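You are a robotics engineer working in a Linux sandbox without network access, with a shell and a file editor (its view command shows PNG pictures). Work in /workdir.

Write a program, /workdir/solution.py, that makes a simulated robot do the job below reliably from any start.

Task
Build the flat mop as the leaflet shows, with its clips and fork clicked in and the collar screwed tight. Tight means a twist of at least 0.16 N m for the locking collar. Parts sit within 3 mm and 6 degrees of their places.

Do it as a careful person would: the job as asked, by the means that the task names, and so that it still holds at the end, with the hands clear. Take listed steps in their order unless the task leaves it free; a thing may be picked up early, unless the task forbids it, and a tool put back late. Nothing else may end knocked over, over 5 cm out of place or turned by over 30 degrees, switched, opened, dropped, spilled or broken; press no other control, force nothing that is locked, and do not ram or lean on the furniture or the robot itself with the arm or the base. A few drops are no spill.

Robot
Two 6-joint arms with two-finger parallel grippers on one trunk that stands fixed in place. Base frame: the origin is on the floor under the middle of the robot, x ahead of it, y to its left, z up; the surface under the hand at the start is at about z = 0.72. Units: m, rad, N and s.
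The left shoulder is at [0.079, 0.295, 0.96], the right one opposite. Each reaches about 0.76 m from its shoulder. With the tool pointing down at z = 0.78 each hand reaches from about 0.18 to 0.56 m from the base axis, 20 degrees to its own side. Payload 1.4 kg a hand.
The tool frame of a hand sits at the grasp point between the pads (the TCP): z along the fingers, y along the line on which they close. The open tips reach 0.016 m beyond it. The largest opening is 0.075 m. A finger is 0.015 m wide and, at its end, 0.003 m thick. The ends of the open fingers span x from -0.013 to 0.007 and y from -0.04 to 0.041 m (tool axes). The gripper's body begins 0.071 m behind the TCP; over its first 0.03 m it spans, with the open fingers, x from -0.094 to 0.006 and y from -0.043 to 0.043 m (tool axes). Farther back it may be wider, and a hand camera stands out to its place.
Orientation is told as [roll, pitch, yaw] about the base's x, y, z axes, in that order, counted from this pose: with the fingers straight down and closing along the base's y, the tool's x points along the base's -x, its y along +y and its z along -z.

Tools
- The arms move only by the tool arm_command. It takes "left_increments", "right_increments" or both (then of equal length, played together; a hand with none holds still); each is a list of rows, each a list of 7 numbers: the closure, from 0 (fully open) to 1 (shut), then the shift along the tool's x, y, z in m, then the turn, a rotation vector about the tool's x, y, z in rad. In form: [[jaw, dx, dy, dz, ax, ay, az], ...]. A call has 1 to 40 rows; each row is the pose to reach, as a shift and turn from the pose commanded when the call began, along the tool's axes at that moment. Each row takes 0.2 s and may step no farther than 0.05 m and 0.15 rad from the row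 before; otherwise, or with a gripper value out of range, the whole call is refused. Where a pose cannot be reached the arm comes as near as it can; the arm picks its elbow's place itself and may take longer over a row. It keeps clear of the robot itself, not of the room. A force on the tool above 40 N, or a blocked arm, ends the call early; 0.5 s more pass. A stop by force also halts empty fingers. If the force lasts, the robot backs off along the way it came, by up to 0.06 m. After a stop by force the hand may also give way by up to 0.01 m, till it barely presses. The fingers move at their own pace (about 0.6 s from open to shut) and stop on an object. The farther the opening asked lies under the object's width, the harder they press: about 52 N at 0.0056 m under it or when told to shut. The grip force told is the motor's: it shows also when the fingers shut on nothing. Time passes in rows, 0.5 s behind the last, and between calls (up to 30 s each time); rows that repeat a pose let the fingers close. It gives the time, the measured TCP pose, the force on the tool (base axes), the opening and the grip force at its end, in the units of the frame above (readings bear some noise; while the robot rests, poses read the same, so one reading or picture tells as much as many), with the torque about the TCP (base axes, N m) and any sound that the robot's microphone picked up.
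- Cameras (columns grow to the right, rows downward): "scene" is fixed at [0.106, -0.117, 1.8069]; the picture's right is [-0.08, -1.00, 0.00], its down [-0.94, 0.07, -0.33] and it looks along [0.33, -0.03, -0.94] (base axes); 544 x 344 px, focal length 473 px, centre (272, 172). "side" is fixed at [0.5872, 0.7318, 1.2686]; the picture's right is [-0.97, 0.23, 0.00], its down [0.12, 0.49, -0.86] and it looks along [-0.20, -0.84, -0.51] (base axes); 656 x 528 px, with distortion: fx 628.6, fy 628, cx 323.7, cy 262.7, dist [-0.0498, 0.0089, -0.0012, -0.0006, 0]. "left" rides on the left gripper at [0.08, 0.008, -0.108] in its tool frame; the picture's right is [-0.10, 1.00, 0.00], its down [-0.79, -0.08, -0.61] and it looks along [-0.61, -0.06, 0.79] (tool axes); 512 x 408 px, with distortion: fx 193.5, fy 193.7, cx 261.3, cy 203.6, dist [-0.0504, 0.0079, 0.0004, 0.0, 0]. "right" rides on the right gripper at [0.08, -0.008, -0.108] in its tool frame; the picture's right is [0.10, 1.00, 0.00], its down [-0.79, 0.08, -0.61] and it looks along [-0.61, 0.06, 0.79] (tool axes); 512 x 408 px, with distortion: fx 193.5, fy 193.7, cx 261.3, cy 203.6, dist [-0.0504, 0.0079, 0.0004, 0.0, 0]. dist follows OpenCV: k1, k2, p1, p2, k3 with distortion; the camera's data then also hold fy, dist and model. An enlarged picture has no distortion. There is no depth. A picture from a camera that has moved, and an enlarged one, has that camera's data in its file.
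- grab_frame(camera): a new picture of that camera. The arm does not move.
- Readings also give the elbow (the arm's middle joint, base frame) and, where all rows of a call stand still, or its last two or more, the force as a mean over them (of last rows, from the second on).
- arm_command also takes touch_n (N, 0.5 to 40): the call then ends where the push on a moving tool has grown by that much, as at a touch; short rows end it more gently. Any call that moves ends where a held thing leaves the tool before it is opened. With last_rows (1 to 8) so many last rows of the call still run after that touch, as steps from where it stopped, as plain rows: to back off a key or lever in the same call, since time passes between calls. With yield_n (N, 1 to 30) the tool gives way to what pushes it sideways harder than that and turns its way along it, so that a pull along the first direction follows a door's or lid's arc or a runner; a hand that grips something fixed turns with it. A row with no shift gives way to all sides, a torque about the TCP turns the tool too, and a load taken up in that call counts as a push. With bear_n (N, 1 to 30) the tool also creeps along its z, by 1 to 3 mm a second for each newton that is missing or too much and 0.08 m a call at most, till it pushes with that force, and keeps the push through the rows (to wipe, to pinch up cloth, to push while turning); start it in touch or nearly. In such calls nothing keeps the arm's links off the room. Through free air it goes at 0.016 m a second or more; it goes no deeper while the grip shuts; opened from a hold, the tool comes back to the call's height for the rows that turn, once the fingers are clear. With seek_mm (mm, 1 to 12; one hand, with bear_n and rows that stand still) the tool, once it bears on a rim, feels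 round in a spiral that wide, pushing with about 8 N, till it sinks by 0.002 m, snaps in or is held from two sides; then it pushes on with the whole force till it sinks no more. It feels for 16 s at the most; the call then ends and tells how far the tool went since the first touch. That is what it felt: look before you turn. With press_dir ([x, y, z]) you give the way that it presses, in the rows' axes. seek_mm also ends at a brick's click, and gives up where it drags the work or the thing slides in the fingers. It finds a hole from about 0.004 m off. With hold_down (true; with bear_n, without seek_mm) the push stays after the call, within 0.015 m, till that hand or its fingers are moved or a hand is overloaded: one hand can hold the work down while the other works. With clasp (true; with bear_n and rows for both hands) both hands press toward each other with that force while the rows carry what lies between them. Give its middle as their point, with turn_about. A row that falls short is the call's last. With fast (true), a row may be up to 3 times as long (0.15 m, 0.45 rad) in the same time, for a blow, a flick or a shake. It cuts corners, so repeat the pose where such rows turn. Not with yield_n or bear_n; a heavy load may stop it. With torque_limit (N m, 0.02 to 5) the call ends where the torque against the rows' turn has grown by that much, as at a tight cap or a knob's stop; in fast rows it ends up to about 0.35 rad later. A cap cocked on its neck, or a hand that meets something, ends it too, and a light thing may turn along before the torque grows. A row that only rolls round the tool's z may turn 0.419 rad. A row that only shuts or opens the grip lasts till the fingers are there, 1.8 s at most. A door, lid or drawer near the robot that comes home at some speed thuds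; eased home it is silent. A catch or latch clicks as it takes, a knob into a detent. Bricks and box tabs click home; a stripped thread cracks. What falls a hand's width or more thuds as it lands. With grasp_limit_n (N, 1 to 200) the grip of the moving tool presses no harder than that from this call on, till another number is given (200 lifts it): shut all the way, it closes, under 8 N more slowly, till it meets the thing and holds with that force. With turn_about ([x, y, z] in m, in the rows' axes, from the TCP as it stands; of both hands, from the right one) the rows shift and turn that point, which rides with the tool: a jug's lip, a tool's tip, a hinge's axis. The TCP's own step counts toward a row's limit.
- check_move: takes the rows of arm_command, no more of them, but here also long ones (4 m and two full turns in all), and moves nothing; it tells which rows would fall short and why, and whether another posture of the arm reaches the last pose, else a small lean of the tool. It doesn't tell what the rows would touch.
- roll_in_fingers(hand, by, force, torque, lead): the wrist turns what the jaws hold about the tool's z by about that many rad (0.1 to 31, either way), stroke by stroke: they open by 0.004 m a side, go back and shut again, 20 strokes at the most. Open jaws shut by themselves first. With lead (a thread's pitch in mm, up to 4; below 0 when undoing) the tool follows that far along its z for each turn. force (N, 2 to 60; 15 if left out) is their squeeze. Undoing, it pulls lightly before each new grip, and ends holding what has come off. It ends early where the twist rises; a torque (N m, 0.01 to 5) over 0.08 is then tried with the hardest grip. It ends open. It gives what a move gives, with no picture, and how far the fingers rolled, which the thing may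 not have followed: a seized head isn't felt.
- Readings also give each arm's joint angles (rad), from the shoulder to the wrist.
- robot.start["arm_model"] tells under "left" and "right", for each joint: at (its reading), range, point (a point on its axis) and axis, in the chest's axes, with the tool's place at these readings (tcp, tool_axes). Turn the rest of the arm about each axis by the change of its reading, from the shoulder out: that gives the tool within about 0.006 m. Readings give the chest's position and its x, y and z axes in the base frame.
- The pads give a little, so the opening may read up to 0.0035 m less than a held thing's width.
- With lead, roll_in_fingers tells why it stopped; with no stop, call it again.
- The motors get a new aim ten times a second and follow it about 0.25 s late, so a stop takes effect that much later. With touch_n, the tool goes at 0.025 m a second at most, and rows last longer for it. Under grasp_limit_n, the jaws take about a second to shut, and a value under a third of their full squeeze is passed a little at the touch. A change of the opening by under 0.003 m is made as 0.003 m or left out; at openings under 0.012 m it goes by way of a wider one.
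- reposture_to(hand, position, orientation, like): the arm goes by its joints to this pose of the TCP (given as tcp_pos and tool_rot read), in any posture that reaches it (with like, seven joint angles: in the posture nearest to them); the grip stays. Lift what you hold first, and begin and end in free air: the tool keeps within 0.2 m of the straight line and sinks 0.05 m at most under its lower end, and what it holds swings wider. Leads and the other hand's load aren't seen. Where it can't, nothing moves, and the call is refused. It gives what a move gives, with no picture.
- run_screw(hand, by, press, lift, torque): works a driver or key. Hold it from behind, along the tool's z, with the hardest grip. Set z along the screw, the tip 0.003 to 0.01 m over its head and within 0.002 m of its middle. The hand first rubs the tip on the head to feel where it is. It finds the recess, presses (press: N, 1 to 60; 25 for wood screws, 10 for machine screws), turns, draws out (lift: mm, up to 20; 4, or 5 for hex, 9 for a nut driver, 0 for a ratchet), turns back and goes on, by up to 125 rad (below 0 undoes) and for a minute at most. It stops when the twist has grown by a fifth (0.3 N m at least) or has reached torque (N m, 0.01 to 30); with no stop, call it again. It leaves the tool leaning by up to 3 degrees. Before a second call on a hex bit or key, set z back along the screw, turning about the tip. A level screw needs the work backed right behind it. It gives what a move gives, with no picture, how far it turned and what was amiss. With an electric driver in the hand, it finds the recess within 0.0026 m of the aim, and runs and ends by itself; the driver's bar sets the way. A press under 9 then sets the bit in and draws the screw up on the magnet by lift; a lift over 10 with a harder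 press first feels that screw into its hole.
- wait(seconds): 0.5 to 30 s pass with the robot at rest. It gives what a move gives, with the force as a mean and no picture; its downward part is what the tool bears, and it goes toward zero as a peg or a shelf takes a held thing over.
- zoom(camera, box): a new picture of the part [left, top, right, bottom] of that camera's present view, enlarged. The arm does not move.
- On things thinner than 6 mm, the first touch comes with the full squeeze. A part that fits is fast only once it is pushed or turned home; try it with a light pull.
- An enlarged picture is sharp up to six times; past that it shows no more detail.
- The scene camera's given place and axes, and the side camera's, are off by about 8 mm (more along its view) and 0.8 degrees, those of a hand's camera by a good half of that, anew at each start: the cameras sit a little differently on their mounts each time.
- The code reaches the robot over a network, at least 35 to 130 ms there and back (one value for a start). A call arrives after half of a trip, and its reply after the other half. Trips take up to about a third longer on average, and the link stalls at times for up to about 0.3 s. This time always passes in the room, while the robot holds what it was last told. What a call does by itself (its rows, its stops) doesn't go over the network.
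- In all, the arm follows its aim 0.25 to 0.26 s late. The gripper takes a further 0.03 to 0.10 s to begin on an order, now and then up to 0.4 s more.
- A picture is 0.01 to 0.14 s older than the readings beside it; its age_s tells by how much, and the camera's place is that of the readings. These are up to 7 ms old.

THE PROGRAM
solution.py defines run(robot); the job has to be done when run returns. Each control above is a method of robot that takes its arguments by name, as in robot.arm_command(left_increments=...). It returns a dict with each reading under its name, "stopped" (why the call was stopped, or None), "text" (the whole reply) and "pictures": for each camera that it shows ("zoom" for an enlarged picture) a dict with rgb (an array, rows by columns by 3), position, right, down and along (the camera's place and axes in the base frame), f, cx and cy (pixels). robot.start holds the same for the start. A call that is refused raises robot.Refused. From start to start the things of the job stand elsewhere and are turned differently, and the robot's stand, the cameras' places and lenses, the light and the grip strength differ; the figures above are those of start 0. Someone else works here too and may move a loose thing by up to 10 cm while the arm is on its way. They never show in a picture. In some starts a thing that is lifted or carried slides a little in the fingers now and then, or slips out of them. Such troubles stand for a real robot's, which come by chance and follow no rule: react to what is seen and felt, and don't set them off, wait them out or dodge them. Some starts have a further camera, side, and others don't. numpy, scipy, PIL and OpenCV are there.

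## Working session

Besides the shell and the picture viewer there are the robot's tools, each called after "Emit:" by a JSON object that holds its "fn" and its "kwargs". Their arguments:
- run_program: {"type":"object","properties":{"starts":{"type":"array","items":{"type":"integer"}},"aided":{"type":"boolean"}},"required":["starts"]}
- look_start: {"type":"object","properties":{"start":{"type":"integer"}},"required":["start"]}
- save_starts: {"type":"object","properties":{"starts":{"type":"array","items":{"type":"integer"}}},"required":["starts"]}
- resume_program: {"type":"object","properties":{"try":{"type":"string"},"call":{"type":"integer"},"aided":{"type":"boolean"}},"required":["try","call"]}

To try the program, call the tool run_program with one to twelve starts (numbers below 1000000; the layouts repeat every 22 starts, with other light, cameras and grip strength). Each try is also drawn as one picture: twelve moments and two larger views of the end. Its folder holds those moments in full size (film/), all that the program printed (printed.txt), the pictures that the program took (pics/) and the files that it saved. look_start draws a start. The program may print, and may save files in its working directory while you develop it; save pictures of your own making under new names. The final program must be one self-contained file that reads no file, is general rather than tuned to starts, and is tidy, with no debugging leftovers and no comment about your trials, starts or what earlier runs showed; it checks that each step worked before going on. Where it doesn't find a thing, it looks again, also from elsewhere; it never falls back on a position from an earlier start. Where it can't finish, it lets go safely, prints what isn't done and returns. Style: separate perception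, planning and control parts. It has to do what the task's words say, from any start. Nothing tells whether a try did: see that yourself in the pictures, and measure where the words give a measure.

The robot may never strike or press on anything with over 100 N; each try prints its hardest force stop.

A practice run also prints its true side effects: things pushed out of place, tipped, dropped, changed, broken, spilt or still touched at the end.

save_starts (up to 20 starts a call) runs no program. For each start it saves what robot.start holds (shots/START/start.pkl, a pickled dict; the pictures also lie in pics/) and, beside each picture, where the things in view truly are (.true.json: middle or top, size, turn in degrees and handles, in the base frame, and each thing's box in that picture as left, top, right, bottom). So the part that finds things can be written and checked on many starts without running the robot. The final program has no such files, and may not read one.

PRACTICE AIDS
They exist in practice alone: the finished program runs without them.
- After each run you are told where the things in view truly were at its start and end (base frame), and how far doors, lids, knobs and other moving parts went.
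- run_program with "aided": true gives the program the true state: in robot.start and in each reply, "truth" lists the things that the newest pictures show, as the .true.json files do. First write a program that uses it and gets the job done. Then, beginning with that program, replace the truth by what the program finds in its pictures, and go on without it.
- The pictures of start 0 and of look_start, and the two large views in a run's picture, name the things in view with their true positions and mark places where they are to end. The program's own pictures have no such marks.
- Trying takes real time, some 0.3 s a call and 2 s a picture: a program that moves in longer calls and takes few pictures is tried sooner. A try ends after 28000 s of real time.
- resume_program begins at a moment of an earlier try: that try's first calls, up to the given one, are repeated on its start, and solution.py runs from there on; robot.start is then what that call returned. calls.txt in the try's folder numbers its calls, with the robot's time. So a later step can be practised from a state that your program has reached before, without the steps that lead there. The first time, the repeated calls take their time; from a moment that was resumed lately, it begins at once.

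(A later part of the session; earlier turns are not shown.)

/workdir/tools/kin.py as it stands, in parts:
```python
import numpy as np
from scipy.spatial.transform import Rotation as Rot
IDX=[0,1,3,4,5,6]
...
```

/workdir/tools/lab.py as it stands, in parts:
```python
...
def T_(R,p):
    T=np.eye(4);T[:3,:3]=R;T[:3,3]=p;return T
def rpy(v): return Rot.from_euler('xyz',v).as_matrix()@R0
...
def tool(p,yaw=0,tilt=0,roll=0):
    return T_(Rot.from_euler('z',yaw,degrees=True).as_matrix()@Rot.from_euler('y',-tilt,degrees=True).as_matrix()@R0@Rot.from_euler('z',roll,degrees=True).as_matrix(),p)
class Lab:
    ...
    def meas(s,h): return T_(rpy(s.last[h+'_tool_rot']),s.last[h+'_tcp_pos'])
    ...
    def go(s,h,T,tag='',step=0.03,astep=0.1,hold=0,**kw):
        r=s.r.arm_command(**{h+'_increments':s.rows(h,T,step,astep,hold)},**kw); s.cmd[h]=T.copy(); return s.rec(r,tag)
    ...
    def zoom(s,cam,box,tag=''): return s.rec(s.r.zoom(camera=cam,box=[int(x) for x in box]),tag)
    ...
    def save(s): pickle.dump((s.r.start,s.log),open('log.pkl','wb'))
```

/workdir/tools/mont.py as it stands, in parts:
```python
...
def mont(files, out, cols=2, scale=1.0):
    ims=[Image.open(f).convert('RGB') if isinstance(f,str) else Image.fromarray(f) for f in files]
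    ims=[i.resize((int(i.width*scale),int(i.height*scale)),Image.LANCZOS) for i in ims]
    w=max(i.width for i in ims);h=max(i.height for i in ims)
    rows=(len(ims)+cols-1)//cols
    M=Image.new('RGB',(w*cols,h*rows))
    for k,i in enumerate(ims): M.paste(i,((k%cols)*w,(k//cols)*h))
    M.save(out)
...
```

Emit:
{"fn": "run_program", "kwargs": {"starts": [0], "aided": true}}

```text
start 0: the program ran to its end; ended at 45 s after 29 calls; force stops 0; side effects: none; picture: runs/005_start0/film.png
truly, at the start (base frame, m): mop plate middle [0.462, -0.093, 0.729], turned -89.0 degrees; handle socket middle [0.645, -0.103, 0.759], turned 95.0 degrees; pivot pin middle [0.448, 0.175, 0.728], turned 70.0 degrees; handle tube middle [0.508, -0.328, 0.834], turned -101.0 degrees; cloth clip middle [0.404, 0.083, 0.73], turned 164.0 degrees; cloth clip middle [0.634, -0.046, 0.73], turned 58.0 degrees; cloth clip middle [0.571, 0.071, 0.73], turned -161.0 degrees; cloth clip middle [0.392, 0.264, 0.73], turned -153.0 degrees; swivel fork middle [0.547, 0.167, 0.736], turned -36.0 degrees; locking collar middle [0.511, -0.432, 0.733], turned 143.0 degrees; brown card box lid flap middle [0.533, 0.325, 0.721], turned to 0.0 degrees (shut 90.0, open 0.0); brown card box right lid wing middle [0.432, 0.421, 0.721], turned to 0.0 degrees (shut 90.0, open 0.0); handle stand middle [0.508, -0.328, 0.745], turned -101.0 degrees; brown card box lid middle [0.533, 0.424, 0.721], turned to 0.0 degrees (shut 90.0, open 0.0); brown card box right back ear middle [0.422, 0.528, 0.721], turned to 0.0 degrees (shut 90.0, open 0.0); brown card box left lid wing middle [0.634, 0.421, 0.721], turned to 0.0 degrees (shut 90.0, open 0.0)
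truly, at the end (base frame, m): mop plate middle [0.462, -0.093, 0.729], turned -89.0 degrees; handle socket middle [0.645, -0.103, 0.759], turned 95.0 degrees; pivot pin middle [0.448, 0.175, 0.728], turned 70.0 degrees; handle tube middle [0.508, -0.328, 0.834], turned -101.0 degrees; cloth clip middle [0.404, 0.083, 0.73], turned 164.0 degrees; cloth clip middle [0.634, -0.046, 0.73], turned 58.0 degrees; cloth clip middle [0.571, 0.071, 0.73], turned -161.0 degrees; cloth clip middle [0.392, 0.264, 0.73], turned -153.0 degrees; swivel fork middle [0.547, 0.167, 0.736], turned -36.0 degrees; locking collar middle [0.511, -0.432, 0.733], turned 143.0 degrees; handle stand middle [0.508, -0.328, 0.745], turned -101.0 degrees; brown card box right lid wing middle [0.432, 0.421, 0.721], turned to 0.0 degrees (shut 90.0, open 0.0); brown card box right back ear middle [0.422, 0.528, 0.721], turned to 0.0 degrees (shut 90.0, open 0.0); brown card box lid flap middle [0.533, 0.325, 0.721], turned to 0.0 degrees (shut 90.0, open 0.0); brown card box lid middle [0.533, 0.424, 0.721], turned to 0.0 degrees (shut 90.0, open 0.0); leaflet middle [0.757, -0.397, 0.853], turned -78.0 degrees
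truly, parts that move: brown card box lid flap turns from 90 (shut) to 0 (open) degrees: 0 at the start, 0 to 0 on the way, 0 at the end; brown card box right lid wing turns from 90 (shut) to 0 (open) degrees: 0 at the start, 0 to 0 on the way, 0 at the end; brown card box lid turns from 90 (shut) to 0 (open) degrees: 0 at the start, 0 to 0 on the way, 0 at the end; brown card box right back ear turns from 90 (shut) to 0 (open) degrees: 0 at the start, 0 to 0 on the way, 0 at the end; brown card box left lid wing turns from 90 (shut) to 0 (open) degrees: 0 at the start, 0 to 0 on the way, 0 at the end; brown card box back wall turns from 90 (shut) to 0 (open) degrees: -0 at the start, -0 to -0 on the way, -0 at the end
(array([-0.4,  0.6,  1.2]), array([-0.47,  0.02, -0.07]))
(array([ 0.6,  1.1, -2.3]), array([0.33, 0.11, 0.27]))
(array([-0.5, -1.2, -3. ]), array([ 0.06,  0.4 , -0.47]))
(array([-0.8, -1.6, -2.5]), array([ 0.14,  0.26, -0.24]))
(array([ 0.3,  0.6, -2.1]), array([0.2 , 0.05, 0.21]))
(array([-0.6, -0.4, -3.2]), array([ 0.15,  0.49, -0.35]))
time: 33.9
left_tcp_pos: [0.3012, 0.3506, 0.9976]
left_tool_rot: [0.003, 0.002, 0.0]
left_wrist_force: [1.0, -0.8, -0.7]
left_torque: [0.0, 0.01, 0.0]
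left_gripper_width: 0.0
left_gripper_force: 38.3
left_joint angles: [-0.173, 0.068, 0.0, 1.686, 1.389, 1.574, -0.175]
left_elbow: [0.097, 0.307, 1.2231]
right_tcp_pos: [0.3308, -0.3008, 0.7363]
right_tool_rot: [-0.002, 0.002, 0.174]
right_wrist_force: [0.1, -0.1, -0.5]
right_torque: [0.01, 0.04, 0.03]
right_gripper_width: 0.0
right_gripper_force: 36.1
right_joint angles: [0.023, 0.585, 0.0, 2.166, 0.393, 1.573, -0.152]
right_elbow: [0.2258, -0.296, 1.1799]
right joints allow a turn about the tool's z of: [2.269, -1.92]
chest position: [0.0001, 0.0001, 0.9599]
chest axes: [[1.0, 0.0, 0.0], [0.0, 1.0, 0.0], [0.0, 0.0, 1.0]]
stopped in row 20 (right hand): the force on the tool changed by as much as was asked; the commanded pose now lies on the row's line, as far along as the tool got
every row is in reach
[0.3308, -0.3008, 0.7363] [1.2, 0.1, -0.4]
(array([ 1.6, -0.8,  1.1]), array([-0.05, -0.71,  0.03]))
time: 42.3
left_tcp_pos: [0.3011, 0.3506, 0.9976]
left_tool_rot: [0.003, 0.002, 0.0]
left_wrist_force: [0.0, 0.6, -0.1]
left_torque: [0.0, 0.01, -0.02]
left_gripper_width: 0.0
left_gripper_force: 38.2
left_joint angles: [-0.175, 0.068, 0.0, 1.686, 1.389, 1.574, -0.175]
left_elbow: [0.097, 0.307, 1.2231]
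right_tcp_pos: [0.3995, -0.2202, 0.8051]
right_tool_rot: [-0.002, -1.208, 0.178]
right_wrist_force: [-0.4, -0.6, 0.8]
right_torque: [-0.02, 0.04, 0.0]
right_gripper_width: 0.0
right_gripper_force: 36.5
right_joint angles: [0.267, 0.565, 0.0, 2.901, -1.531, 1.655, 0.031]
right_elbow: [0.2159, -0.257, 1.183]
right hand out of reach, approached as far as the arm can: row 4 (row 4: joint 4 at its end (1 is at the shoulder); short by 0.006 m and 0.0 rad)
right joints allow a turn about the tool's z of: [0.349, -0.524]
chest position: [0.0001, 0.0001, 0.9599]
chest axes: [[1.0, 0.0, 0.0], [0.0, 1.0, 0.0], [0.0, 0.0, 1.0]]
every row is in reach
[0.3995, -0.2202, 0.8051] [0.2, 0.2, 0.6]
(array([ 0.6,  0.7, -0.4]), array([0.  , 0.22, 0.31]))
```

```bash
cd /workdir; cat > /tmp/a.py <<'EOF'
import glob,cv2,numpy as np,sys
sys.path.insert(0,'tools'); from mont import mont
from lab import *
st,log=pickle.load(open('runs/005_start0/log.pkl','rb'))
ims=[]
for l in log:
    r=l['r']
    if 'left_tcp_pos' in r: M=T_(rpy(r['left_tool_rot']),r['left_tcp_pos'])
    if l['tag'] in('xz','yz'):
        c=r['pictures']['zoom']; im=(np.clip(c['rgb']/255.,0,1)**0.5*255).astype(np.uint8).copy()
        def pr(P):
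            d=M[:3,:3]@P+M[:3,3]-c['position']; return (int(c['cx']+c['f']*(d@c['right'])/(d@c['along'])),int(c['cy']+c['f']*(d@c['down'])/(d@c['along'])))
        a=np.eye(3)[0 if l['tag']=='xz' else 1]; z=np.eye(3)[2]
        s=0.02 if c['f']<2000 else 0.01
        for i in range(-12,13):
            cv2.line(im,pr(a*i*s-z*0.26),pr(a*i*s+z*0.02),(255,0,0) if i==0 else (0,160,255),1)
        for i in range(-13,3):
            cv2.line(im,pr(-a*0.24+z*i*s),pr(a*0.24+z*i*s),(255,0,0) if i==0 else (0,160,255),1)
        ims.append(im)
mont([ims[0],ims[1],ims[5],ims[3],ims[2],ims[6]],'view/a.png',3,0.95)
EOF
python3 /tmp/a.py
```

```text
(no output)
```

View /workdir/view/a.png

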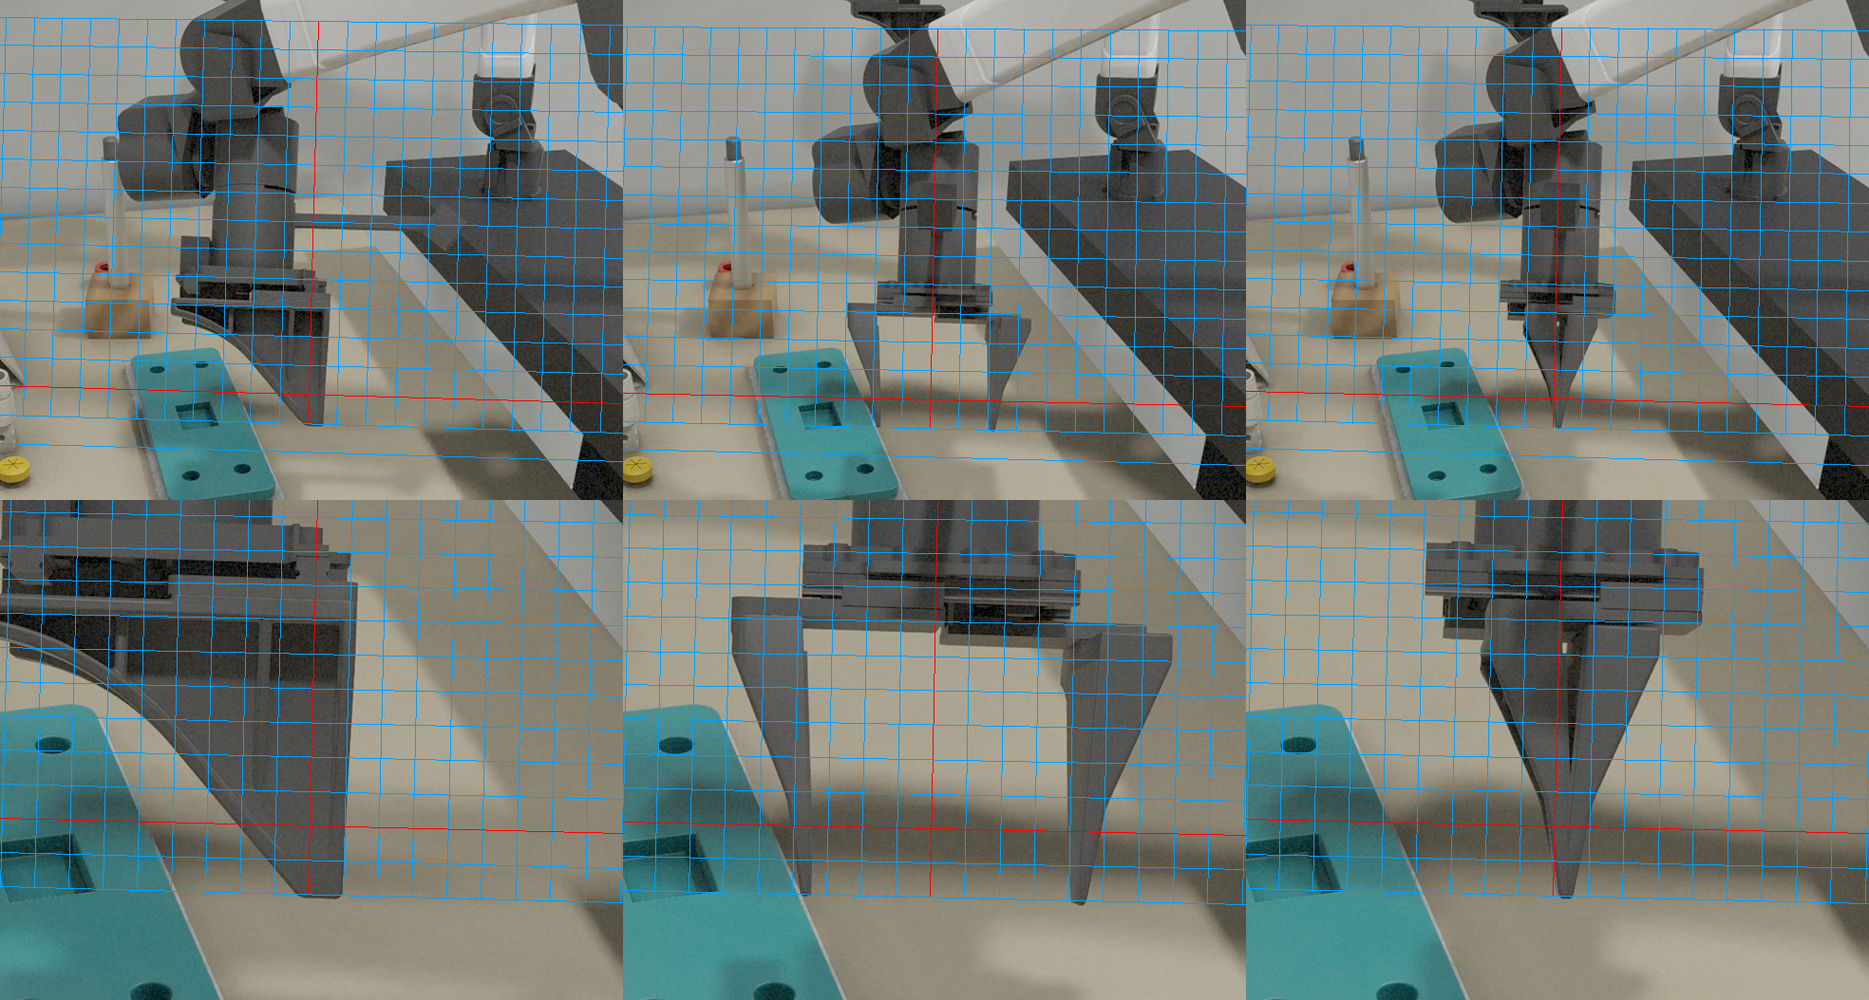

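```bash
cd /workdir; cat >> tools/lab.py <<'EOF'
def truth(r,name):
    return [t for t in r['truth'] if t['name']==name]
CAM={'left':np.array([0.08,0.008,-0.108]),'right':np.array([0.08,-0.008,-0.108])}
def look(L,h,p,d,yaw,tilt,size,tag,up=0.0):
    T=tool([0,0,0],yaw,tilt); a=-CAM[h]/np.linalg.norm(CAM[h])
    T[:3,3]=np.array(p)-T[:3,:3]@(a*d+np.array([up,0,0]))
    r=L.go(h,T)
    if r['stopped'] or 'out of reach' in r['text']: print(tag,r['stopped'],r['text'][-300:])
    c=L.r.start['pictures'][h]; M=L.meas(h)
    S=T_(rpy(L.r.start[h+'_tool_rot']),L.r.start[h+'_tcp_pos'])
    C=M@np.linalg.inv(S)@T_(np.c_[c['right'],c['down'],c['along']],c['position'])
    v=C[:3,:3].T@(np.array(p)-C[:3,3]); u=c['cx']+c['f']*v[0]/v[2]; w=c['cy']+c['f']*v[1]/v[2]; s=c['f']*size/v[2]/2
    return L.zoom(h,[max(0,u-s*1.25),max(0,w-s),min(512,u+s*1.25),min(408,w+s)],tag)
EOF
cat > exp.py <<'EOF'
def run(robot):
    L=Lab(robot); s=robot.start
    P=lambda n,i=0: truth(s,n)[i]['centre']
    for yaw,tilt in ((0,0),(-60,0),(60,0),(-90,25),(-100,-15),(0,30)):
        look(L,'left',P('swivel fork'),0.07,yaw,tilt,0.085,'fork')
    for yaw,tilt in ((0,0),(-20,30),(70,0)):
        look(L,'left',P('pivot pin'),0.06,yaw,tilt,0.09,'pin')
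    for yaw,tilt in ((0,-15),(0,35)):
        look(L,'left',P('cloth clip'),0.07,yaw-20,tilt,0.07,'clip')
    L.go('left',tool([0.3,0.35,1.0]))
    L.go('right',tool([0.3,-0.2,1.0]))
    for yaw,tilt in ((0,0),(60,0),(-30,20),(30,-20)):
        look(L,'right',P('mop plate'),0.13,yaw,tilt,0.26,'plate',up=0.03)
    look(L,'right',P('mop plate'),0.07,0,0,0.08,'recess')
    look(L,'right',np.array(P('mop plate'))+[0,-0.095,0],0.07,10,0,0.1,'hole')
    L.go('right',tool([0.4,-0.15,0.9]))
    for yaw,tilt in ((20,20),(20,40),(50,35)):
        look(L,'right',P('handle socket'),0.11,yaw,tilt,0.11,'socket')
    L.go('right',tool([0.33,-0.15,0.9]))
    L.go('right',tool([0.3,-0.42,0.9]))
    for yaw,tilt in ((-20,-10),(-20,35)):
        look(L,'right',P('locking collar'),0.09,yaw,tilt,0.08,'collar')
    L.save()
EOF
cat tools/lab.py exp.py > solution.py
cat > tools/show.py <<'EOF'
import sys,pickle,numpy as np
sys.path.insert(0,'/workdir/tools'); from mont import mont
run,tags,cols,scale=sys.argv[1],sys.argv[2].split(','),int(sys.argv[3]),float(sys.argv[4])
g=float(sys.argv[5]) if len(sys.argv)>5 else 0.6
st,log=pickle.load(open(run+'/log.pkl','rb'))
ims=[(np.clip(list(l['r']['pictures'].values())[0]['rgb']/255.,0,1)**g*255).astype(np.uint8) for l in log if l['tag'] in tags and l['r'].get('pictures')]
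mont(ims,'/workdir/view/a.png',cols,scale)
EOF
```

```text
(no output)
```

Emit:
{"fn": "run_program", "kwargs": {"starts": [0], "aided": true}}

```text
start 0: the program ran to its end; ended at 76 s after 49 calls; force stops 0; side effects: none; picture: runs/006_start0/film.png
truly, at the start (base frame, m): mop plate middle [0.462, -0.093, 0.729], turned -89.0 degrees; handle socket middle [0.645, -0.103, 0.759], turned 95.0 degrees; pivot pin middle [0.448, 0.175, 0.728], turned 70.0 degrees; handle tube middle [0.508, -0.328, 0.834], turned -101.0 degrees; cloth clip middle [0.404, 0.083, 0.73], turned 164.0 degrees; cloth clip middle [0.634, -0.046, 0.73], turned 58.0 degrees; cloth clip middle [0.571, 0.071, 0.73], turned -161.0 degrees; cloth clip middle [0.392, 0.264, 0.73], turned -153.0 degrees; swivel fork middle [0.547, 0.167, 0.736], turned -36.0 degrees; locking collar middle [0.511, -0.432, 0.733], turned 143.0 degrees; brown card box lid flap middle [0.533, 0.325, 0.721], turned to 0.0 degrees (shut 90.0, open 0.0); brown card box right lid wing middle [0.432, 0.421, 0.721], turned to 0.0 degrees (shut 90.0, open 0.0); handle stand middle [0.508, -0.328, 0.745], turned -101.0 degrees; brown card box lid middle [0.533, 0.424, 0.721], turned to 0.0 degrees (shut 90.0, open 0.0); brown card box right back ear middle [0.422, 0.528, 0.721], turned to 0.0 degrees (shut 90.0, open 0.0); brown card box left lid wing middle [0.634, 0.421, 0.721], turned to 0.0 degrees (shut 90.0, open 0.0)
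truly, at the end (base frame, m): mop plate middle [0.462, -0.093, 0.729], turned -89.0 degrees; handle socket middle [0.645, -0.103, 0.759], turned 95.0 degrees; pivot pin middle [0.448, 0.175, 0.728], turned 70.0 degrees; handle tube middle [0.507, -0.328, 0.834], turned -101.0 degrees; cloth clip middle [0.404, 0.083, 0.73], turned 164.0 degrees; cloth clip middle [0.634, -0.046, 0.73], turned 58.0 degrees; cloth clip middle [0.571, 0.071, 0.73], turned -161.0 degrees; cloth clip middle [0.392, 0.264, 0.73], turned -153.0 degrees; swivel fork middle [0.547, 0.167, 0.736], turned -36.0 degrees; locking collar middle [0.511, -0.432, 0.733], turned 143.0 degrees; handle stand middle [0.508, -0.328, 0.745], turned -101.0 degrees; brown card box right lid wing middle [0.432, 0.421, 0.721], turned to 0.0 degrees (shut 90.0, open 0.0); brown card box right back ear middle [0.422, 0.528, 0.721], turned to 0.0 degrees (shut 90.0, open 0.0); brown card box lid flap middle [0.533, 0.325, 0.721], turned to 0.0 degrees (shut 90.0, open 0.0); brown card box lid middle [0.533, 0.424, 0.721], turned to 0.0 degrees (shut 90.0, open 0.0); leaflet middle [0.757, -0.397, 0.853], turned -78.0 degrees
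truly, parts that move: brown card box lid flap turns from 90 (shut) to 0 (open) degrees: 0 at the start, 0 to 0 on the way, 0 at the end; brown card box right lid wing turns from 90 (shut) to 0 (open) degrees: 0 at the start, 0 to 0 on the way, 0 at the end; brown card box lid turns from 90 (shut) to 0 (open) degrees: 0 at the start, 0 to 0 on the way, 0 at the end; brown card box right back ear turns from 90 (shut) to 0 (open) degrees: 0 at the start, 0 to 0 on the way, 0 at the end; brown card box left lid wing turns from 90 (shut) to 0 (open) degrees: 0 at the start, 0 to 0 on the way, 0 at the end; brown card box back wall turns from 90 (shut) to 0 (open) degrees: -0 at the start, -0 to -0 on the way, -0 at the end; brown card box left back ear turns from 90 (shut) to 0 (open) degrees: 0 at the start, 0 to 0 on the way, 0 at the end
plate None each, approached as far as the arm can: row 10 (row 10: joint 4 at its end (1 is at the shoulder); short by 0.004 m and 0.035 rad)
right joints allow a turn about the tool's z of: [1.745, -2.269]
chest position: [0.0001, 0.0001, 0.9599]
chest axes: [[1.0, 0.0, 0.0], [0.0, 1.0, 0.0], [0.0, 0.0, 1.0]]
```

```bash
cd /workdir; python3 tools/show.py runs/006_start0 fork,pin,clip 4 0.9 0.55; cp view/a.png view/b.png;  python3 tools/show.py runs/006_start0 plate,recess,hole,socket,collar 4 0.9
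```

```text
(no output)
```

View /workdir/view/b.png

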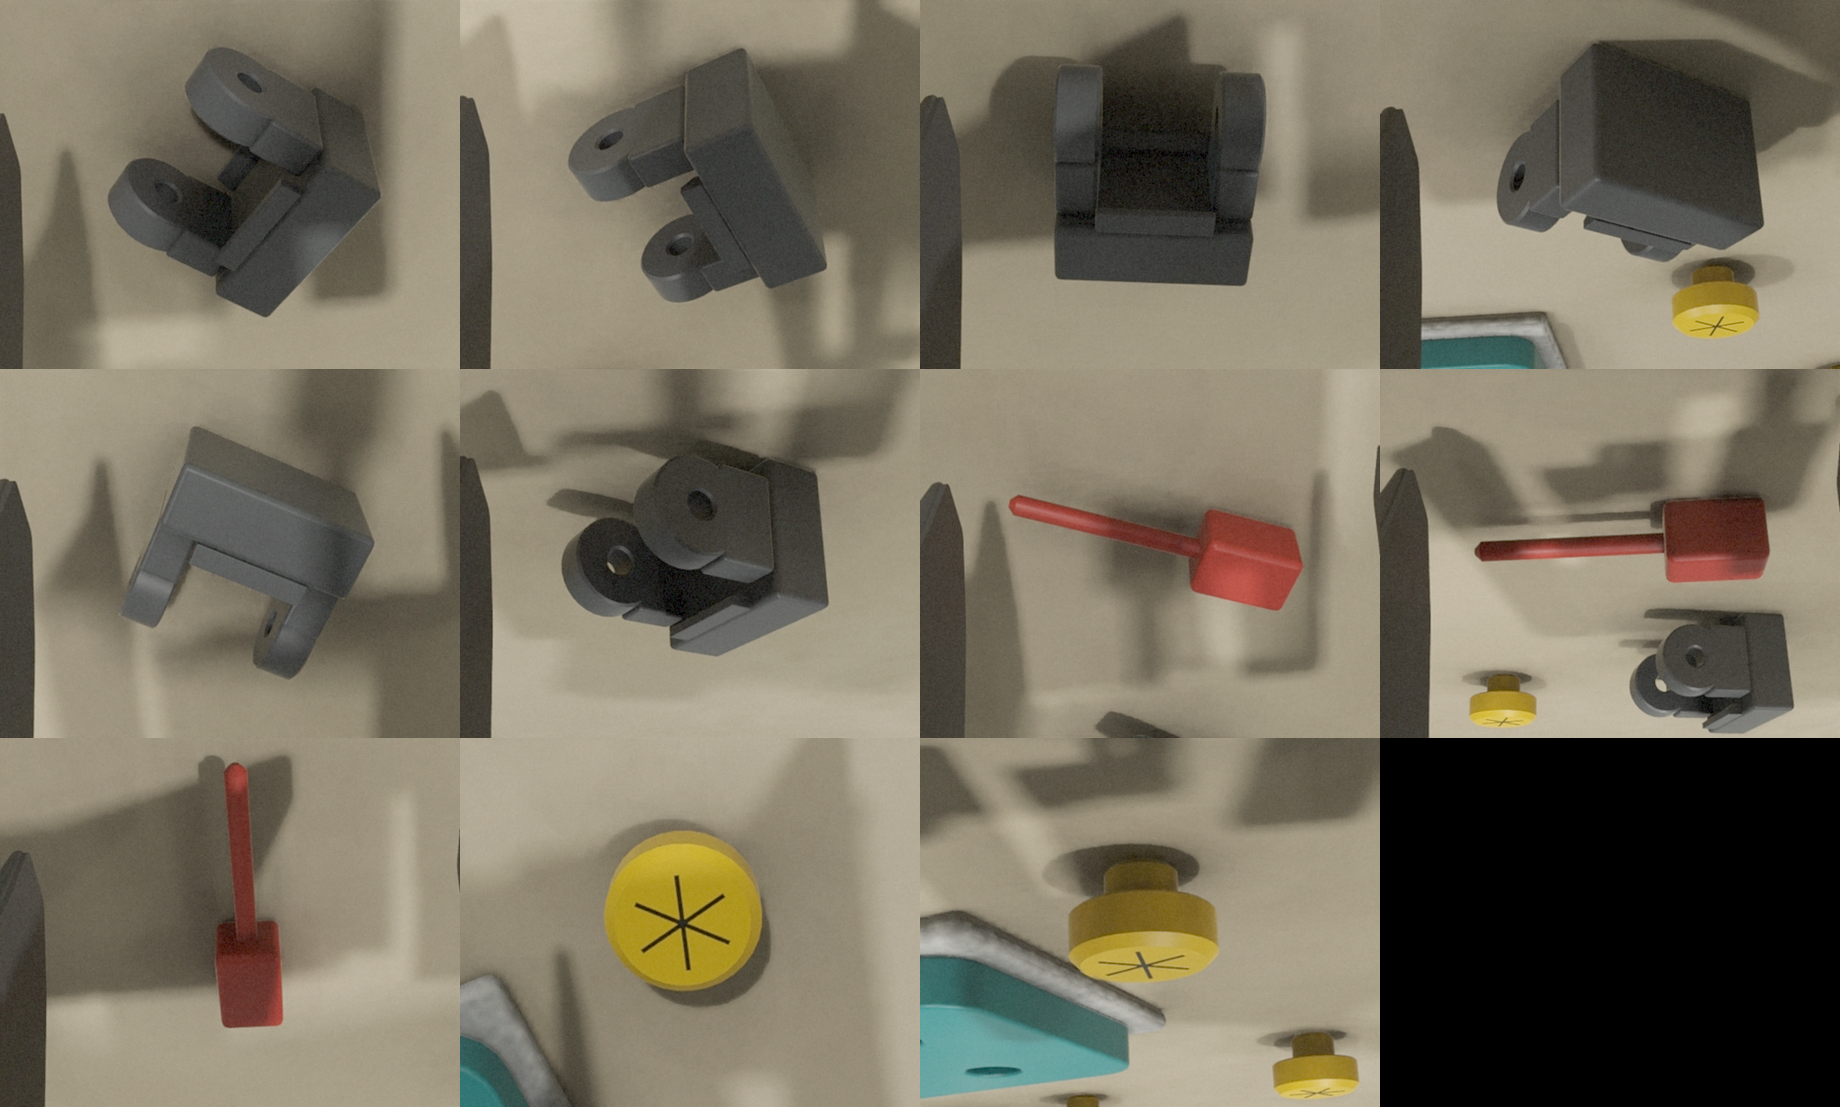

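View /workdir/view/a.png

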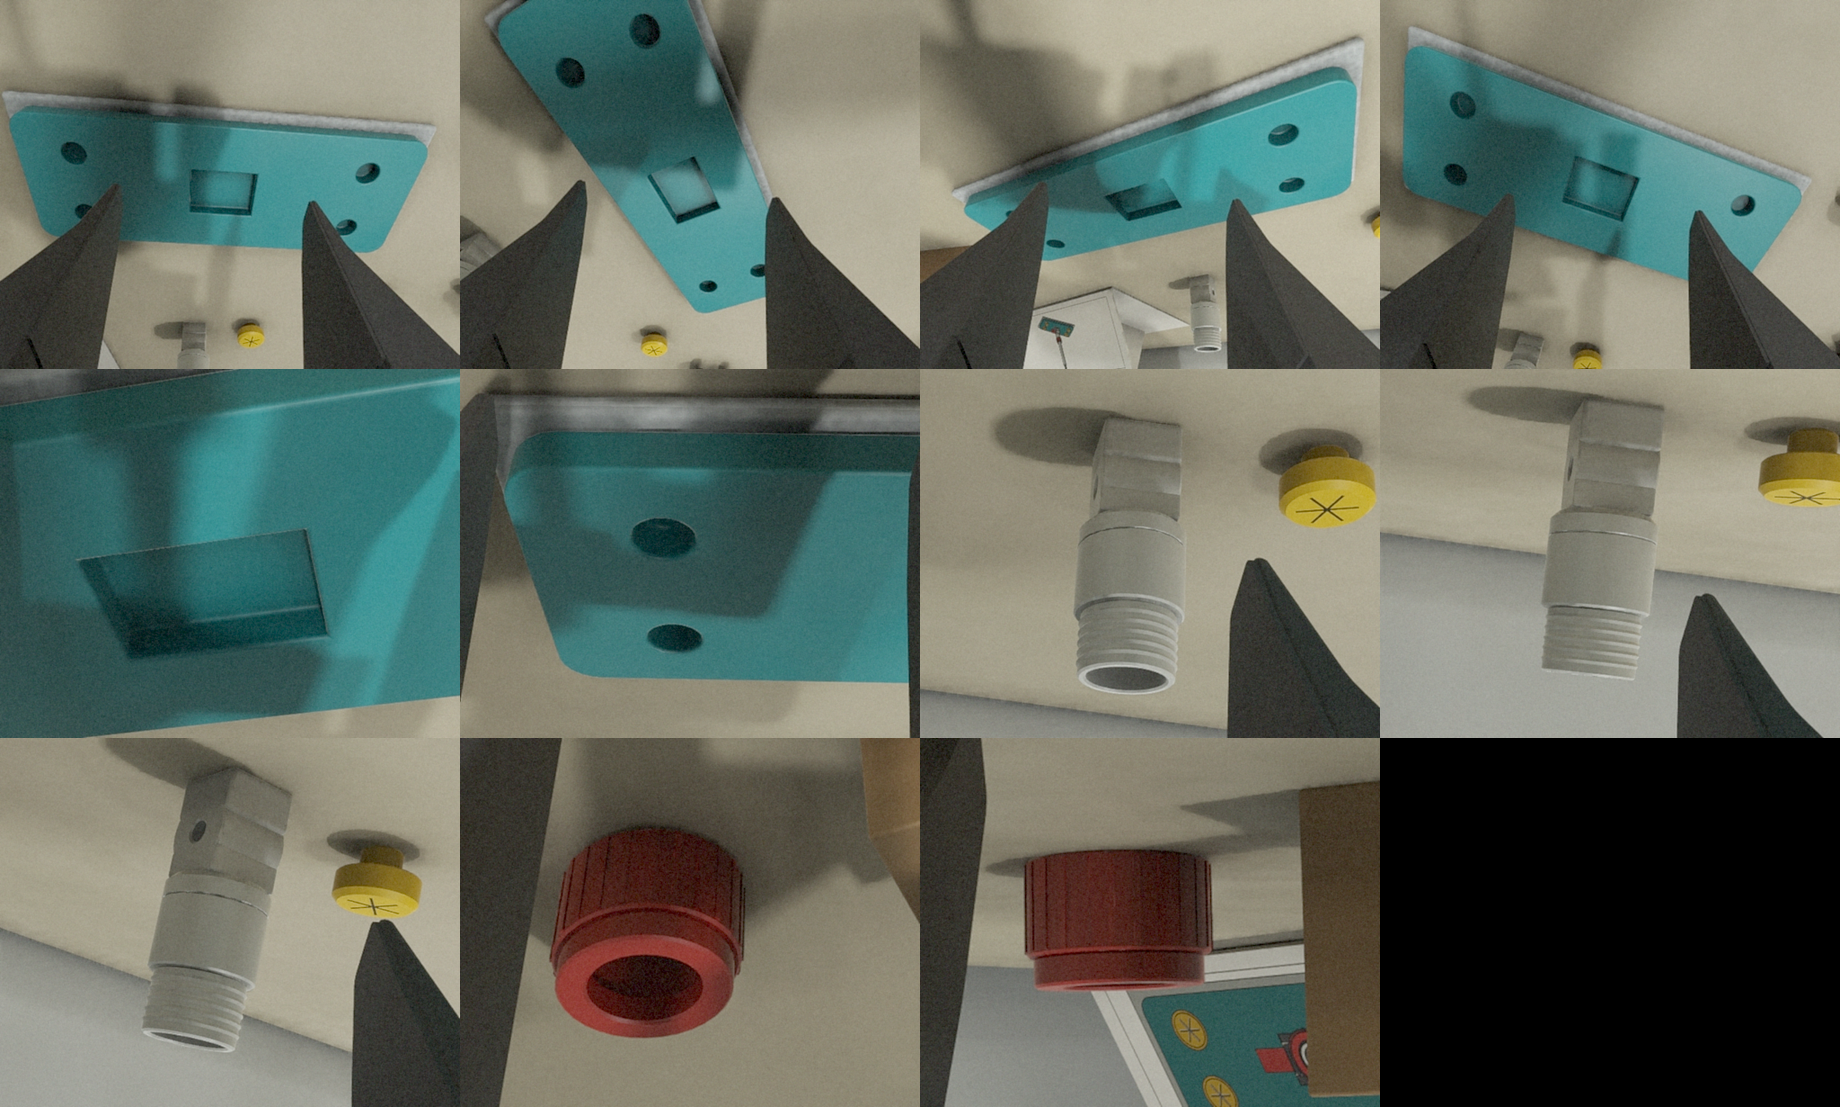

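```bash
cd /workdir; mkdir -p src; cat > src/a_geometry.py <<'EOF'
"""Builds the flat mop with two arms: clips, fork, socket, pin, tube and collar.

The file has four parts: geometry and part models, perception, planning and control.
Poses are 4 x 4 matrices; units are m, rad, N and s.
"""
import itertools
from dataclasses import dataclass, field

import cv2
import numpy as np
from scipy.spatial.transform import Rotation

MM = 1e-3
DEG = np.pi / 180
X, Y, Z = np.eye(3)
TABLE_Z = 0.72


# =============================================================================
# Geometry
# =============================================================================

def unit(v):
    v = np.asarray(v, float)
    return v / np.maximum(np.linalg.norm(v, axis=-1, keepdims=True), 1e-12)


def rot(vector):
    return cv2.Rodrigues(np.asarray(vector, float))[0]


def rotvec(R):
    return Rotation.from_matrix(R).as_rotvec()


def pose(R=None, p=(0, 0, 0)):
    T = np.eye(4)
    if R is not None:
        T[:3, :3] = R
    T[:3, 3] = p
    return T


def shift(v):
    return pose(None, v)


def turn(vector, about=(0, 0, 0)):
    R = rot(vector)
    return pose(R, about - R @ about)


def inv(T):
    return pose(T[:3, :3].T, -T[:3, :3].T @ T[:3, 3])


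def apply(T, points):
    return np.asarray(points) @ T[:3, :3].T + T[:3, 3]


def nudge(T, step):
    """T shifted by step[:3] and turned about its own origin by step[3:], in the outer axes."""
    return pose(rot(step[3:]) @ T[:3, :3], T[:3, 3] + step[:3])


def gap(A, B):
    """The step that nudges A onto B."""
    return np.r_[B[:3, 3] - A[:3, 3], rotvec(B[:3, :3] @ A[:3, :3].T)]


def between(A, B, share):
    return nudge(A, gap(A, B) * share)


def angle(a, b):
    return np.arccos(np.clip(unit(a) @ unit(b), -1, 1))


def wrap(a, period=2 * np.pi):
    return (a + period / 2) % period - period / 2


def heading(v):
    return np.arctan2(v[1], v[0])


def align(a, b):
    """The least rotation that takes direction a onto b."""
    axis = np.cross(a, b)
    if np.linalg.norm(axis) < 1e-9:
        axis = np.cross(a, X if abs(a[0]) < 0.9 else Y)
    return rot(unit(axis) * angle(a, b))


def frame_along(axis, origin=(0, 0, 0)):
    return pose(align(Z, axis), origin)


class Solid:
    """A convex body, kept as its corners and its bounding planes."""

    def __init__(self, corners):
        self.corners = np.asarray(corners, float)
        planes = ConvexHull(self.corners).equations
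        self.planes = planes[np.unique(np.round(planes, 6), axis=0, return_index=True)[1]]

    def crossed(self, eye, points, margin=0.0):
        """Whether the line of sight from eye to each point runs through the body."""
        height = self.planes[:, :3] @ eye + self.planes[:, 3] - margin
        slope = (points - eye) @ self.planes[:, :3].T
        slope[np.abs(slope) < 1e-12] = 1e-12
        at = -height / slope
        enter = np.where(slope < 0, at, 0).max(axis=1)
        leave = np.where(slope > 0, at, 1).min(axis=1)
        return np.maximum(enter, 0) < np.minimum(leave, 1)

    def distance(self, points):
        """A lower bound of each point's distance from the body; below zero inside."""
        return (points @ self.planes[:, :3].T + self.planes[:, 3]).max(axis=-1)


def box(low, high):
    return Solid(list(itertools.product(*zip(low, high))))


def ring(radius, z, count=20, start=0.0, sweep=2 * np.pi):
    a = start + (np.arange(count) + 0.5) * sweep / count
    return np.c_[radius * np.cos(a), radius * np.sin(a), np.full(count, z)]


def drum(profile, frame=np.eye(4)):
    """A round convex body about the frame's z from (radius, z) pairs."""
    return Solid(apply(frame, np.vstack([ring(r, z) for r, z in profile])))
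EOF
sed -i 's/^from scipy.spatial.transform import Rotation/from scipy.spatial import ConvexHull\nfrom scipy.spatial.transform import Rotation/' src/a_geometry.py
cat > tools/pm.py <<'EOF'
# parametric models for measuring (mm)
import sys; sys.path.insert(0,'/workdir/src')
from a_geometry import *
class M:
    def __init__(s): s.P=[];s.T=[];s.sol=[];s.cones=[]
    def line(s,a,b,n=10):
        a=np.array(a)*MM;b=np.array(b)*MM; t=(np.arange(n)+.5)/n*.8+.1
        s.P.append(a+t[:,None]*(b-a)); s.T.append(np.tile(unit(b-a),(n,1)))
    def circ(s,r,z,F=np.eye(4),n=36,start=0,sweep=2*np.pi):
        p=ring(r*MM,z*MM,n,start,sweep); s.P.append(apply(F,p)); s.T.append(unit(np.cross(Z,p*[1,1,0]))@F[:3,:3].T)
    def boxe(s,lo,hi,n=10,solid=True,skip=()):
        for ax in range(3):
            for k in itertools.product((0,1),repeat=2):
                a=list(lo);b=list(lo);b[ax]=hi[ax];o=[i for i in range(3) if i!=ax]
                if any((o[j],k[j]) in skip for j in (0,1)): continue
                for i,kk in zip(o,k): a[i]=b[i]=(lo,hi)[kk][i]
                s.line(a,b,n)
        if solid: s.sol.append(lambda: box(np.array(lo)*MM,np.array(hi)*MM))
    def cyl(s,r,z0,z1,F=np.eye(4),n=10,solid=True,r1=None):
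        s.cones.append((r*MM,z0*MM,z1*MM,F,n))
        if solid: s.sol.append(lambda: drum([(r*MM,z0*MM),(r*MM,z1*MM)],F))
    def samples(s,eye):
        P=list(s.P);T=list(s.T)
        for r,z0,z1,F,n in s.cones:
            e=apply(inv(F),eye); d=np.hypot(e[0],e[1]); a=np.arccos(min(1,r/d))
            for sg in(-1,1):
                h=heading(e)+sg*a; t=(np.arange(n)+.5)/n*.8+.1
                P.append(apply(F,np.c_[np.full(n,r*np.cos(h)),np.full(n,r*np.sin(h)),z0+t*(z1-z0)])); T.append(np.tile(F[:3,2],(n,1)))
        return np.vstack(P),np.vstack(T)
FX=lambda z: pose(rot(Y*np.pi/2),[0,0,z*MM])
def plate(d):
    m=M(); L,W,r=d['L']/2,d['W']/2,d['rc']
    for z in (0,-d['h']):
        for s in(-1,1): m.line([-L+r,s*W,z],[L-r,s*W,z],40); m.line([s*L,-W+r,z],[s*L,W-r,z],14)
        for k,(sx,sy) in enumerate(((1,1),(-1,1),(-1,-1),(1,-1))): m.circ(r,z,shift([sx*(L-r)*MM,sy*(W-r)*MM,0]),5,k*np.pi/2,np.pi/2)
    for sx in(-1,1):
        for sy in(-1,1): m.circ(d['hr'],0,shift([sx*d['hx']*MM,sy*d['hy']*MM,0]),20)
    a,b=d['ra']/2,d['rb']/2
    for s in(-1,1): m.line([-a,s*b,0],[a,s*b,0],10); m.line([s*a,-b,0],[s*a,b,0],10)
    m.sol.append(lambda: Solid(np.vstack([ring(r*MM,z*MM,16)+[sx*(L-r)*MM,sy*(W-r)*MM,0] for z in(0,-d['h']) for sx in(-1,1) for sy in(-1,1)])))
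    return m
def clip(d):
    m=M(); m.circ(d['rs'],0); m.cyl(d['rs'],0,d['z1']); m.circ(d['R'],d['z1'],n=60); m.cyl(d['R'],d['z1'],d['z2']); m.circ(d['R'],d['z2'],n=60); m.circ(d['rt'],d['z3'],n=60)
    m.sol.append(lambda: drum([(d['R']*MM,d['z2']*MM),(d['rt']*MM,d['z3']*MM)])); return m
def pin(d):
    m=M(); h=d['w']/2; m.boxe([-d['hl'],-h,-d['hh']/2],[0,h,d['hh']/2]); m.cyl(d['r'],0,d['l'],FX(0),20); m.circ(d['r'],d['l'],FX(0),12); m.circ(d['rt'],d['lt'],FX(0),8); return m
def fork(d):
    m=M(); a,b=d['a']/2,d['b']/2; m.boxe([-a,-b,0],[a,b,d['h']])
    for s in(-1,1):
        x0,x1=sorted((s*d['xi'],s*d['xo']))
        m.boxe([x0,-d['ew'],d['h']],[x1,d['ew'],d['eh']],6,skip=((2,0),(2,1)))
        m.cyl(d['er'],x0,x1,FX(d['az']),5)
        for x in(x0,x1): m.circ(d['er'],x,FX(d['az']),24,np.pi/2,np.pi); m.circ(d['hr'],x,FX(d['az']),16)
        y0,y1=sorted((s*d['yi'],s*d['yo']))
        m.boxe([-d['wx'],y0,d['h']],[d['wx'],y1,d['wh']],8,skip=((2,0),))
    return m
def socket(d):
    m=M(); a,b=d['a']/2,d['b']/2; m.boxe([-a,-b,0],[a,b,d['z1']],skip=((2,1),))
    for s in(-1,1): m.circ(d['hr'],s*a,FX(d['az']),16)
    m.cyl(d['R'],d['z1'],d['z2']); m.circ(d['R'],d['z1']); m.circ(d['R'],d['z2']); m.cyl(d['rt'],d['z2'],d['H']); m.circ(d['ro'],d['H']); m.circ(d['ri'],d['H']); return m
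def collar(d):
    m=M(); m.cyl(d['R'],0,d['z1']); m.circ(d['Rb'],0,n=60); m.circ(d['Rb'],d['z1'],n=60); m.cyl(d['rt'],d['z1'],d['H']); m.circ(d['rt'],d['H'],n=60); m.circ(d['ri'],d['H'],n=40); return m
DIM=dict(plate=dict(L=260,W=95,rc=12,h=14,hr=7.5,hx=95,hy=22,ra=44,rb=34),
 clip=dict(rs=7,z1=9,R=14,z2=17,rt=12,z3=19),
 pin=dict(w=16,hh=16,hl=24,r=2.5,l=44,rt=1,lt=46),
 fork=dict(a=43,b=33,h=13,xi=12.5,xo=21,ew=12,eh=26,er=12,az=32,hr=3.1,yi=13,yo=16,wx=13,wh=19),
 socket=dict(a=22,b=24,z1=33,hr=3.1,az=18,R=16,z2=61,rt=14.3,H=78,ro=14,ri=11.7),
 collar=dict(R=19.5,Rb=19,z1=20,rt=17.8,H=27,ri=11.7))
MAKE=dict(plate=plate,clip=clip,pin=pin,fork=fork,socket=socket,collar=collar)
def campose(c): return pose(Rotation.from_matrix(np.c_[c['right'],c['down'],c['along']]).as_matrix(),c['position'])
def proj(c,p): return np.c_[c['cx']-.5+c['f']*p[:,0]/p[:,2],c['cy']-.5+c['f']*p[:,1]/p[:,2]]
def vis(m,T,c):
    eye=inv(T)[:3,3]; P,Tn=m.samples(eye); ok=np.ones(len(P),bool)
    if not hasattr(m,'S'): m.S=[s() for s in m.sol]
    for s in m.S: ok&=~s.crossed(eye,P,-0.08*MM)
    u=proj(c,apply(T,P)); t=proj(c,apply(T,P+Tn*1e-4))-u; ok&=np.linalg.norm(t,axis=1)>0.2*1e-4*c['f']/T[2,3]; t=unit(t)
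    h,w=c['rgb'].shape[:2]; ok&=(u[:,0]>3)&(u[:,1]>3)&(u[:,0]<w-4)&(u[:,1]<h-4)
    return P,u,t,ok
def search(c,u,t,R):
    if 'im' not in c: c['im']=cv2.GaussianBlur(c['rgb'].astype(np.float32),(0,0),0.8)
    n=np.c_[-t[:,1],t[:,0]]; k=np.arange(-R-2,R+3); pr=0
    for o in(-3,-1.5,0,1.5,3):
        g=(u+o*t)[:,None]+k[None,:,None]*n[:,None]; pr=pr+cv2.remap(c['im'],g[...,0].astype('f4'),g[...,1].astype('f4'),cv2.INTER_LINEAR,borderMode=cv2.BORDER_REPLICATE)/5
    G=np.linalg.norm(pr[:,2:]-pr[:,:-2],axis=2); lum=pr[:,1:-1].mean(2)+15
    g=G[:,1:-1]; pk=(g>=G[:,:-2])&(g>G[:,2:]); kk=k[2:-2]
    sc=np.where(pk,np.minimum(g/lum[:,1:-1],0.3)*np.exp(-(kk/R)**2),0); j=sc.argmax(1); i=np.arange(len(u))
    a,b,cc=G[i,j],G[i,j+1],G[i,j+2]; off=kk[j]+np.clip(0.5*(a-cc)/np.minimum(a-2*b+cc,-1e-6),-.5,.5)
    w=np.clip((b-3)/8,0,1)*(sc[i,j]>0)
    return u+off[:,None]*n,n,w
def fit(m,T,c,Rs=(20,14,10,8,6,4,3,3),pri=(0.02,0.1)):
    T0=T.copy(); W0=np.diag([1/pri[0]**2]*3+[1/pri[1]**2]*3)
    for R in Rs:
        P,u,t,ok=vis(m,T,c); P=P[ok]; q,n,w=search(c,u[ok],t[ok],R)
        for it in range(4):
            p=apply(T,P); r=((q-proj(c,p))*n).sum(1); s=max(R/4,0.5); ww=w/(1+(r/s)**2)**2/s**2
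            g=np.c_[n*c['f']/p[:,2:],-(n*p[:,:2]).sum(1)*c['f']/p[:,2]**2]; J=np.c_[g,np.cross(p-T[:3,3],g)]
            T=nudge(T,np.linalg.solve(J.T@(J*ww[:,None])/10+W0,J.T@(ww*r)/10+W0@gap(T,T0)))
    return T,(w*(np.abs(r)<1.2)).sum()/len(w)
def overlay(m,T,c,g=0.6):
    im=((c['rgb']/255.)**g*255).astype(np.uint8).copy(); P,u,t,ok=vis(m,T,c)
    for p in u[ok]: cv2.circle(im,(int(round(p[0])),int(round(p[1]))),1,(0,255,0) ,-1)
    return im
def multi(m,T,c,n=30,sp=0.006,sr=0.03,Rs=(20,14,10,8,6,4,3,3)):
    rng=np.random.default_rng(0); best=None
    for k in range(n):
        r=fit(m,nudge(T,np.r_[rng.normal(size=3)*sp,rng.normal(size=3)*sr]*(k>0)),c,Rs)
        if best is None or r[1]>best[1]: best=r
    return best
def bundle(name,d,views,fixed,iters=6,Rs=(5,5,4,3,3,3)):
    from scipy.optimize import least_squares
    d=dict(d); keys=[k for k in d if k not in fixed]; Ts=[v[1] for v in views]; d0=dict(d)
    for R in Rs:
        m=MAKE[name](d); obs=[]
        for (c,_),T in zip(views,Ts):
            P,u,t,ok=vis(m,T,c); obs.append((ok,*search(c,u[ok],t[ok],R)))
        def res(x):
            dd=dict(d); dd.update(zip(keys,x[:len(keys)])); mm=MAKE[name](dd); o=[np.array([(dd[k]-d0[k])*0.5 for k in keys])]
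            for i,((c,_),T,(ok,q,n,w)) in enumerate(zip(views,Ts,obs)):
                T=nudge(T,x[len(keys)+6*i:][:6]*[MM,MM,MM,DEG,DEG,DEG]); P,_=mm.samples(inv(T)[:3,3])
                o.append(((q-proj(c,apply(T,P[ok])))*n).sum(1)*np.sqrt(w))
            return np.concatenate(o)
        x=least_squares(res,np.r_[[d[k] for k in keys],np.zeros(6*len(views))],loss='cauchy',f_scale=R/5,max_nfev=12).x
        d.update(zip(keys,x[:len(keys)])); Ts=[nudge(T,x[len(keys)+6*i:][:6]*[MM,MM,MM,DEG,DEG,DEG]) for i,T in enumerate(Ts)]
    return d,Ts
EOF
cat > /tmp/a.py <<'EOF'
import sys,pickle; sys.path.insert(0,'tools')
from pm import *; from mont import mont
np.set_printoptions(suppress=True,linewidth=200,precision=2)
st,log=pickle.load(open('runs/006_start0/log.pkl','rb'))
yaw=lambda a:rot(Z*a*DEG)
W=dict(plate=pose(yaw(-89),[.462,-.093,.738]),clip=pose(None,[.404,.083,.72]),pin=pose(yaw(70+180),[.448,.175,.728])@shift([-.011,0,0]),
 fork=pose(yaw(-36)@rot(X*np.pi/2),[.547,.167,.7365])@shift([0,0,-.022]),socket=pose(yaw(95),[.645,-.103,.72]),collar=pose(None,[.511,-.432,.72]))
ims=[];out={}
for name in sys.argv[1:]:
    m=MAKE[name](DIM[name]); views=[]
    for l in log:
        if l['tag']==name or (name=='plate' and l['tag'] in('recess','hole')):
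            c=l['r']['pictures']['zoom']; C=campose(c); T,s=multi(m,inv(C)@W[name],c)
            views.append((c,T))
    d,Ts=bundle(name,DIM[name],views,dict(plate=['L'],clip=['R'],pin=['lt'],fork=['a'],socket=['R'],collar=['R'])[name])
    print(name,{k:round(float(v),2) for k,v in d.items()}); m=MAKE[name](d)
    for (c,_),T in zip(views,Ts):
        print('  ',gap(W[name],campose(c)@T)/[MM,MM,MM,DEG,DEG,DEG]); ims.append(overlay(m,T,c))
mont(ims,'view/a.png',4,0.9)
EOF
time python3 /tmp/a.py plate fork
```

```text
plate {'L': 260.0, 'W': 94.88, 'rc': 12.22, 'h': 11.1, 'hr': 7.64, 'hx': 95.31, 'hy': 23.11, 'ra': 44.72, 'rb': 34.51}
   [-4.18 -5.41  7.45 -1.05  0.78 -0.37]
   [ 1.02 -7.19  8.25 -0.72  0.88 -0.3 ]
   [-6.38 -1.99  6.99 -0.89  0.3  -0.39]
   [-2.81 -7.28 11.02 -1.24  1.01 -0.39]
   [-3.47 -4.01  5.04 -0.63 -0.17 -0.21]
   [-4.58 -4.47  4.79 -0.72  0.95 -0.54]
fork {'a': 43.0, 'b': 32.28, 'h': 14.03, 'xi': 12.62, 'xo': 21.58, 'ew': 10.81, 'eh': 26.0, 'er': 10.98, 'az': 32.81, 'hr': 3.76, 'yi': 14.51, 'yo': 16.68, 'wx': 12.74, 'wh': 19.37}
   [-3.47  1.    0.61  0.1  -1.28 -2.47]
   [ 1.27  0.23  1.82  0.42 -1.55 -2.24]
   [-5.22 -7.21  2.26  1.34 -1.12 -3.23]
   [ 3.24  0.94 -1.28  0.65 -1.33 -2.02]
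   [ 2.76 -0.81  3.42  1.35 -0.22 -2.41]
   [-2.67 -1.75  0.03  1.47 -0.59 -2.39]
real	0m24.791s
user	0m33.730s
sys	0m0.343s
```

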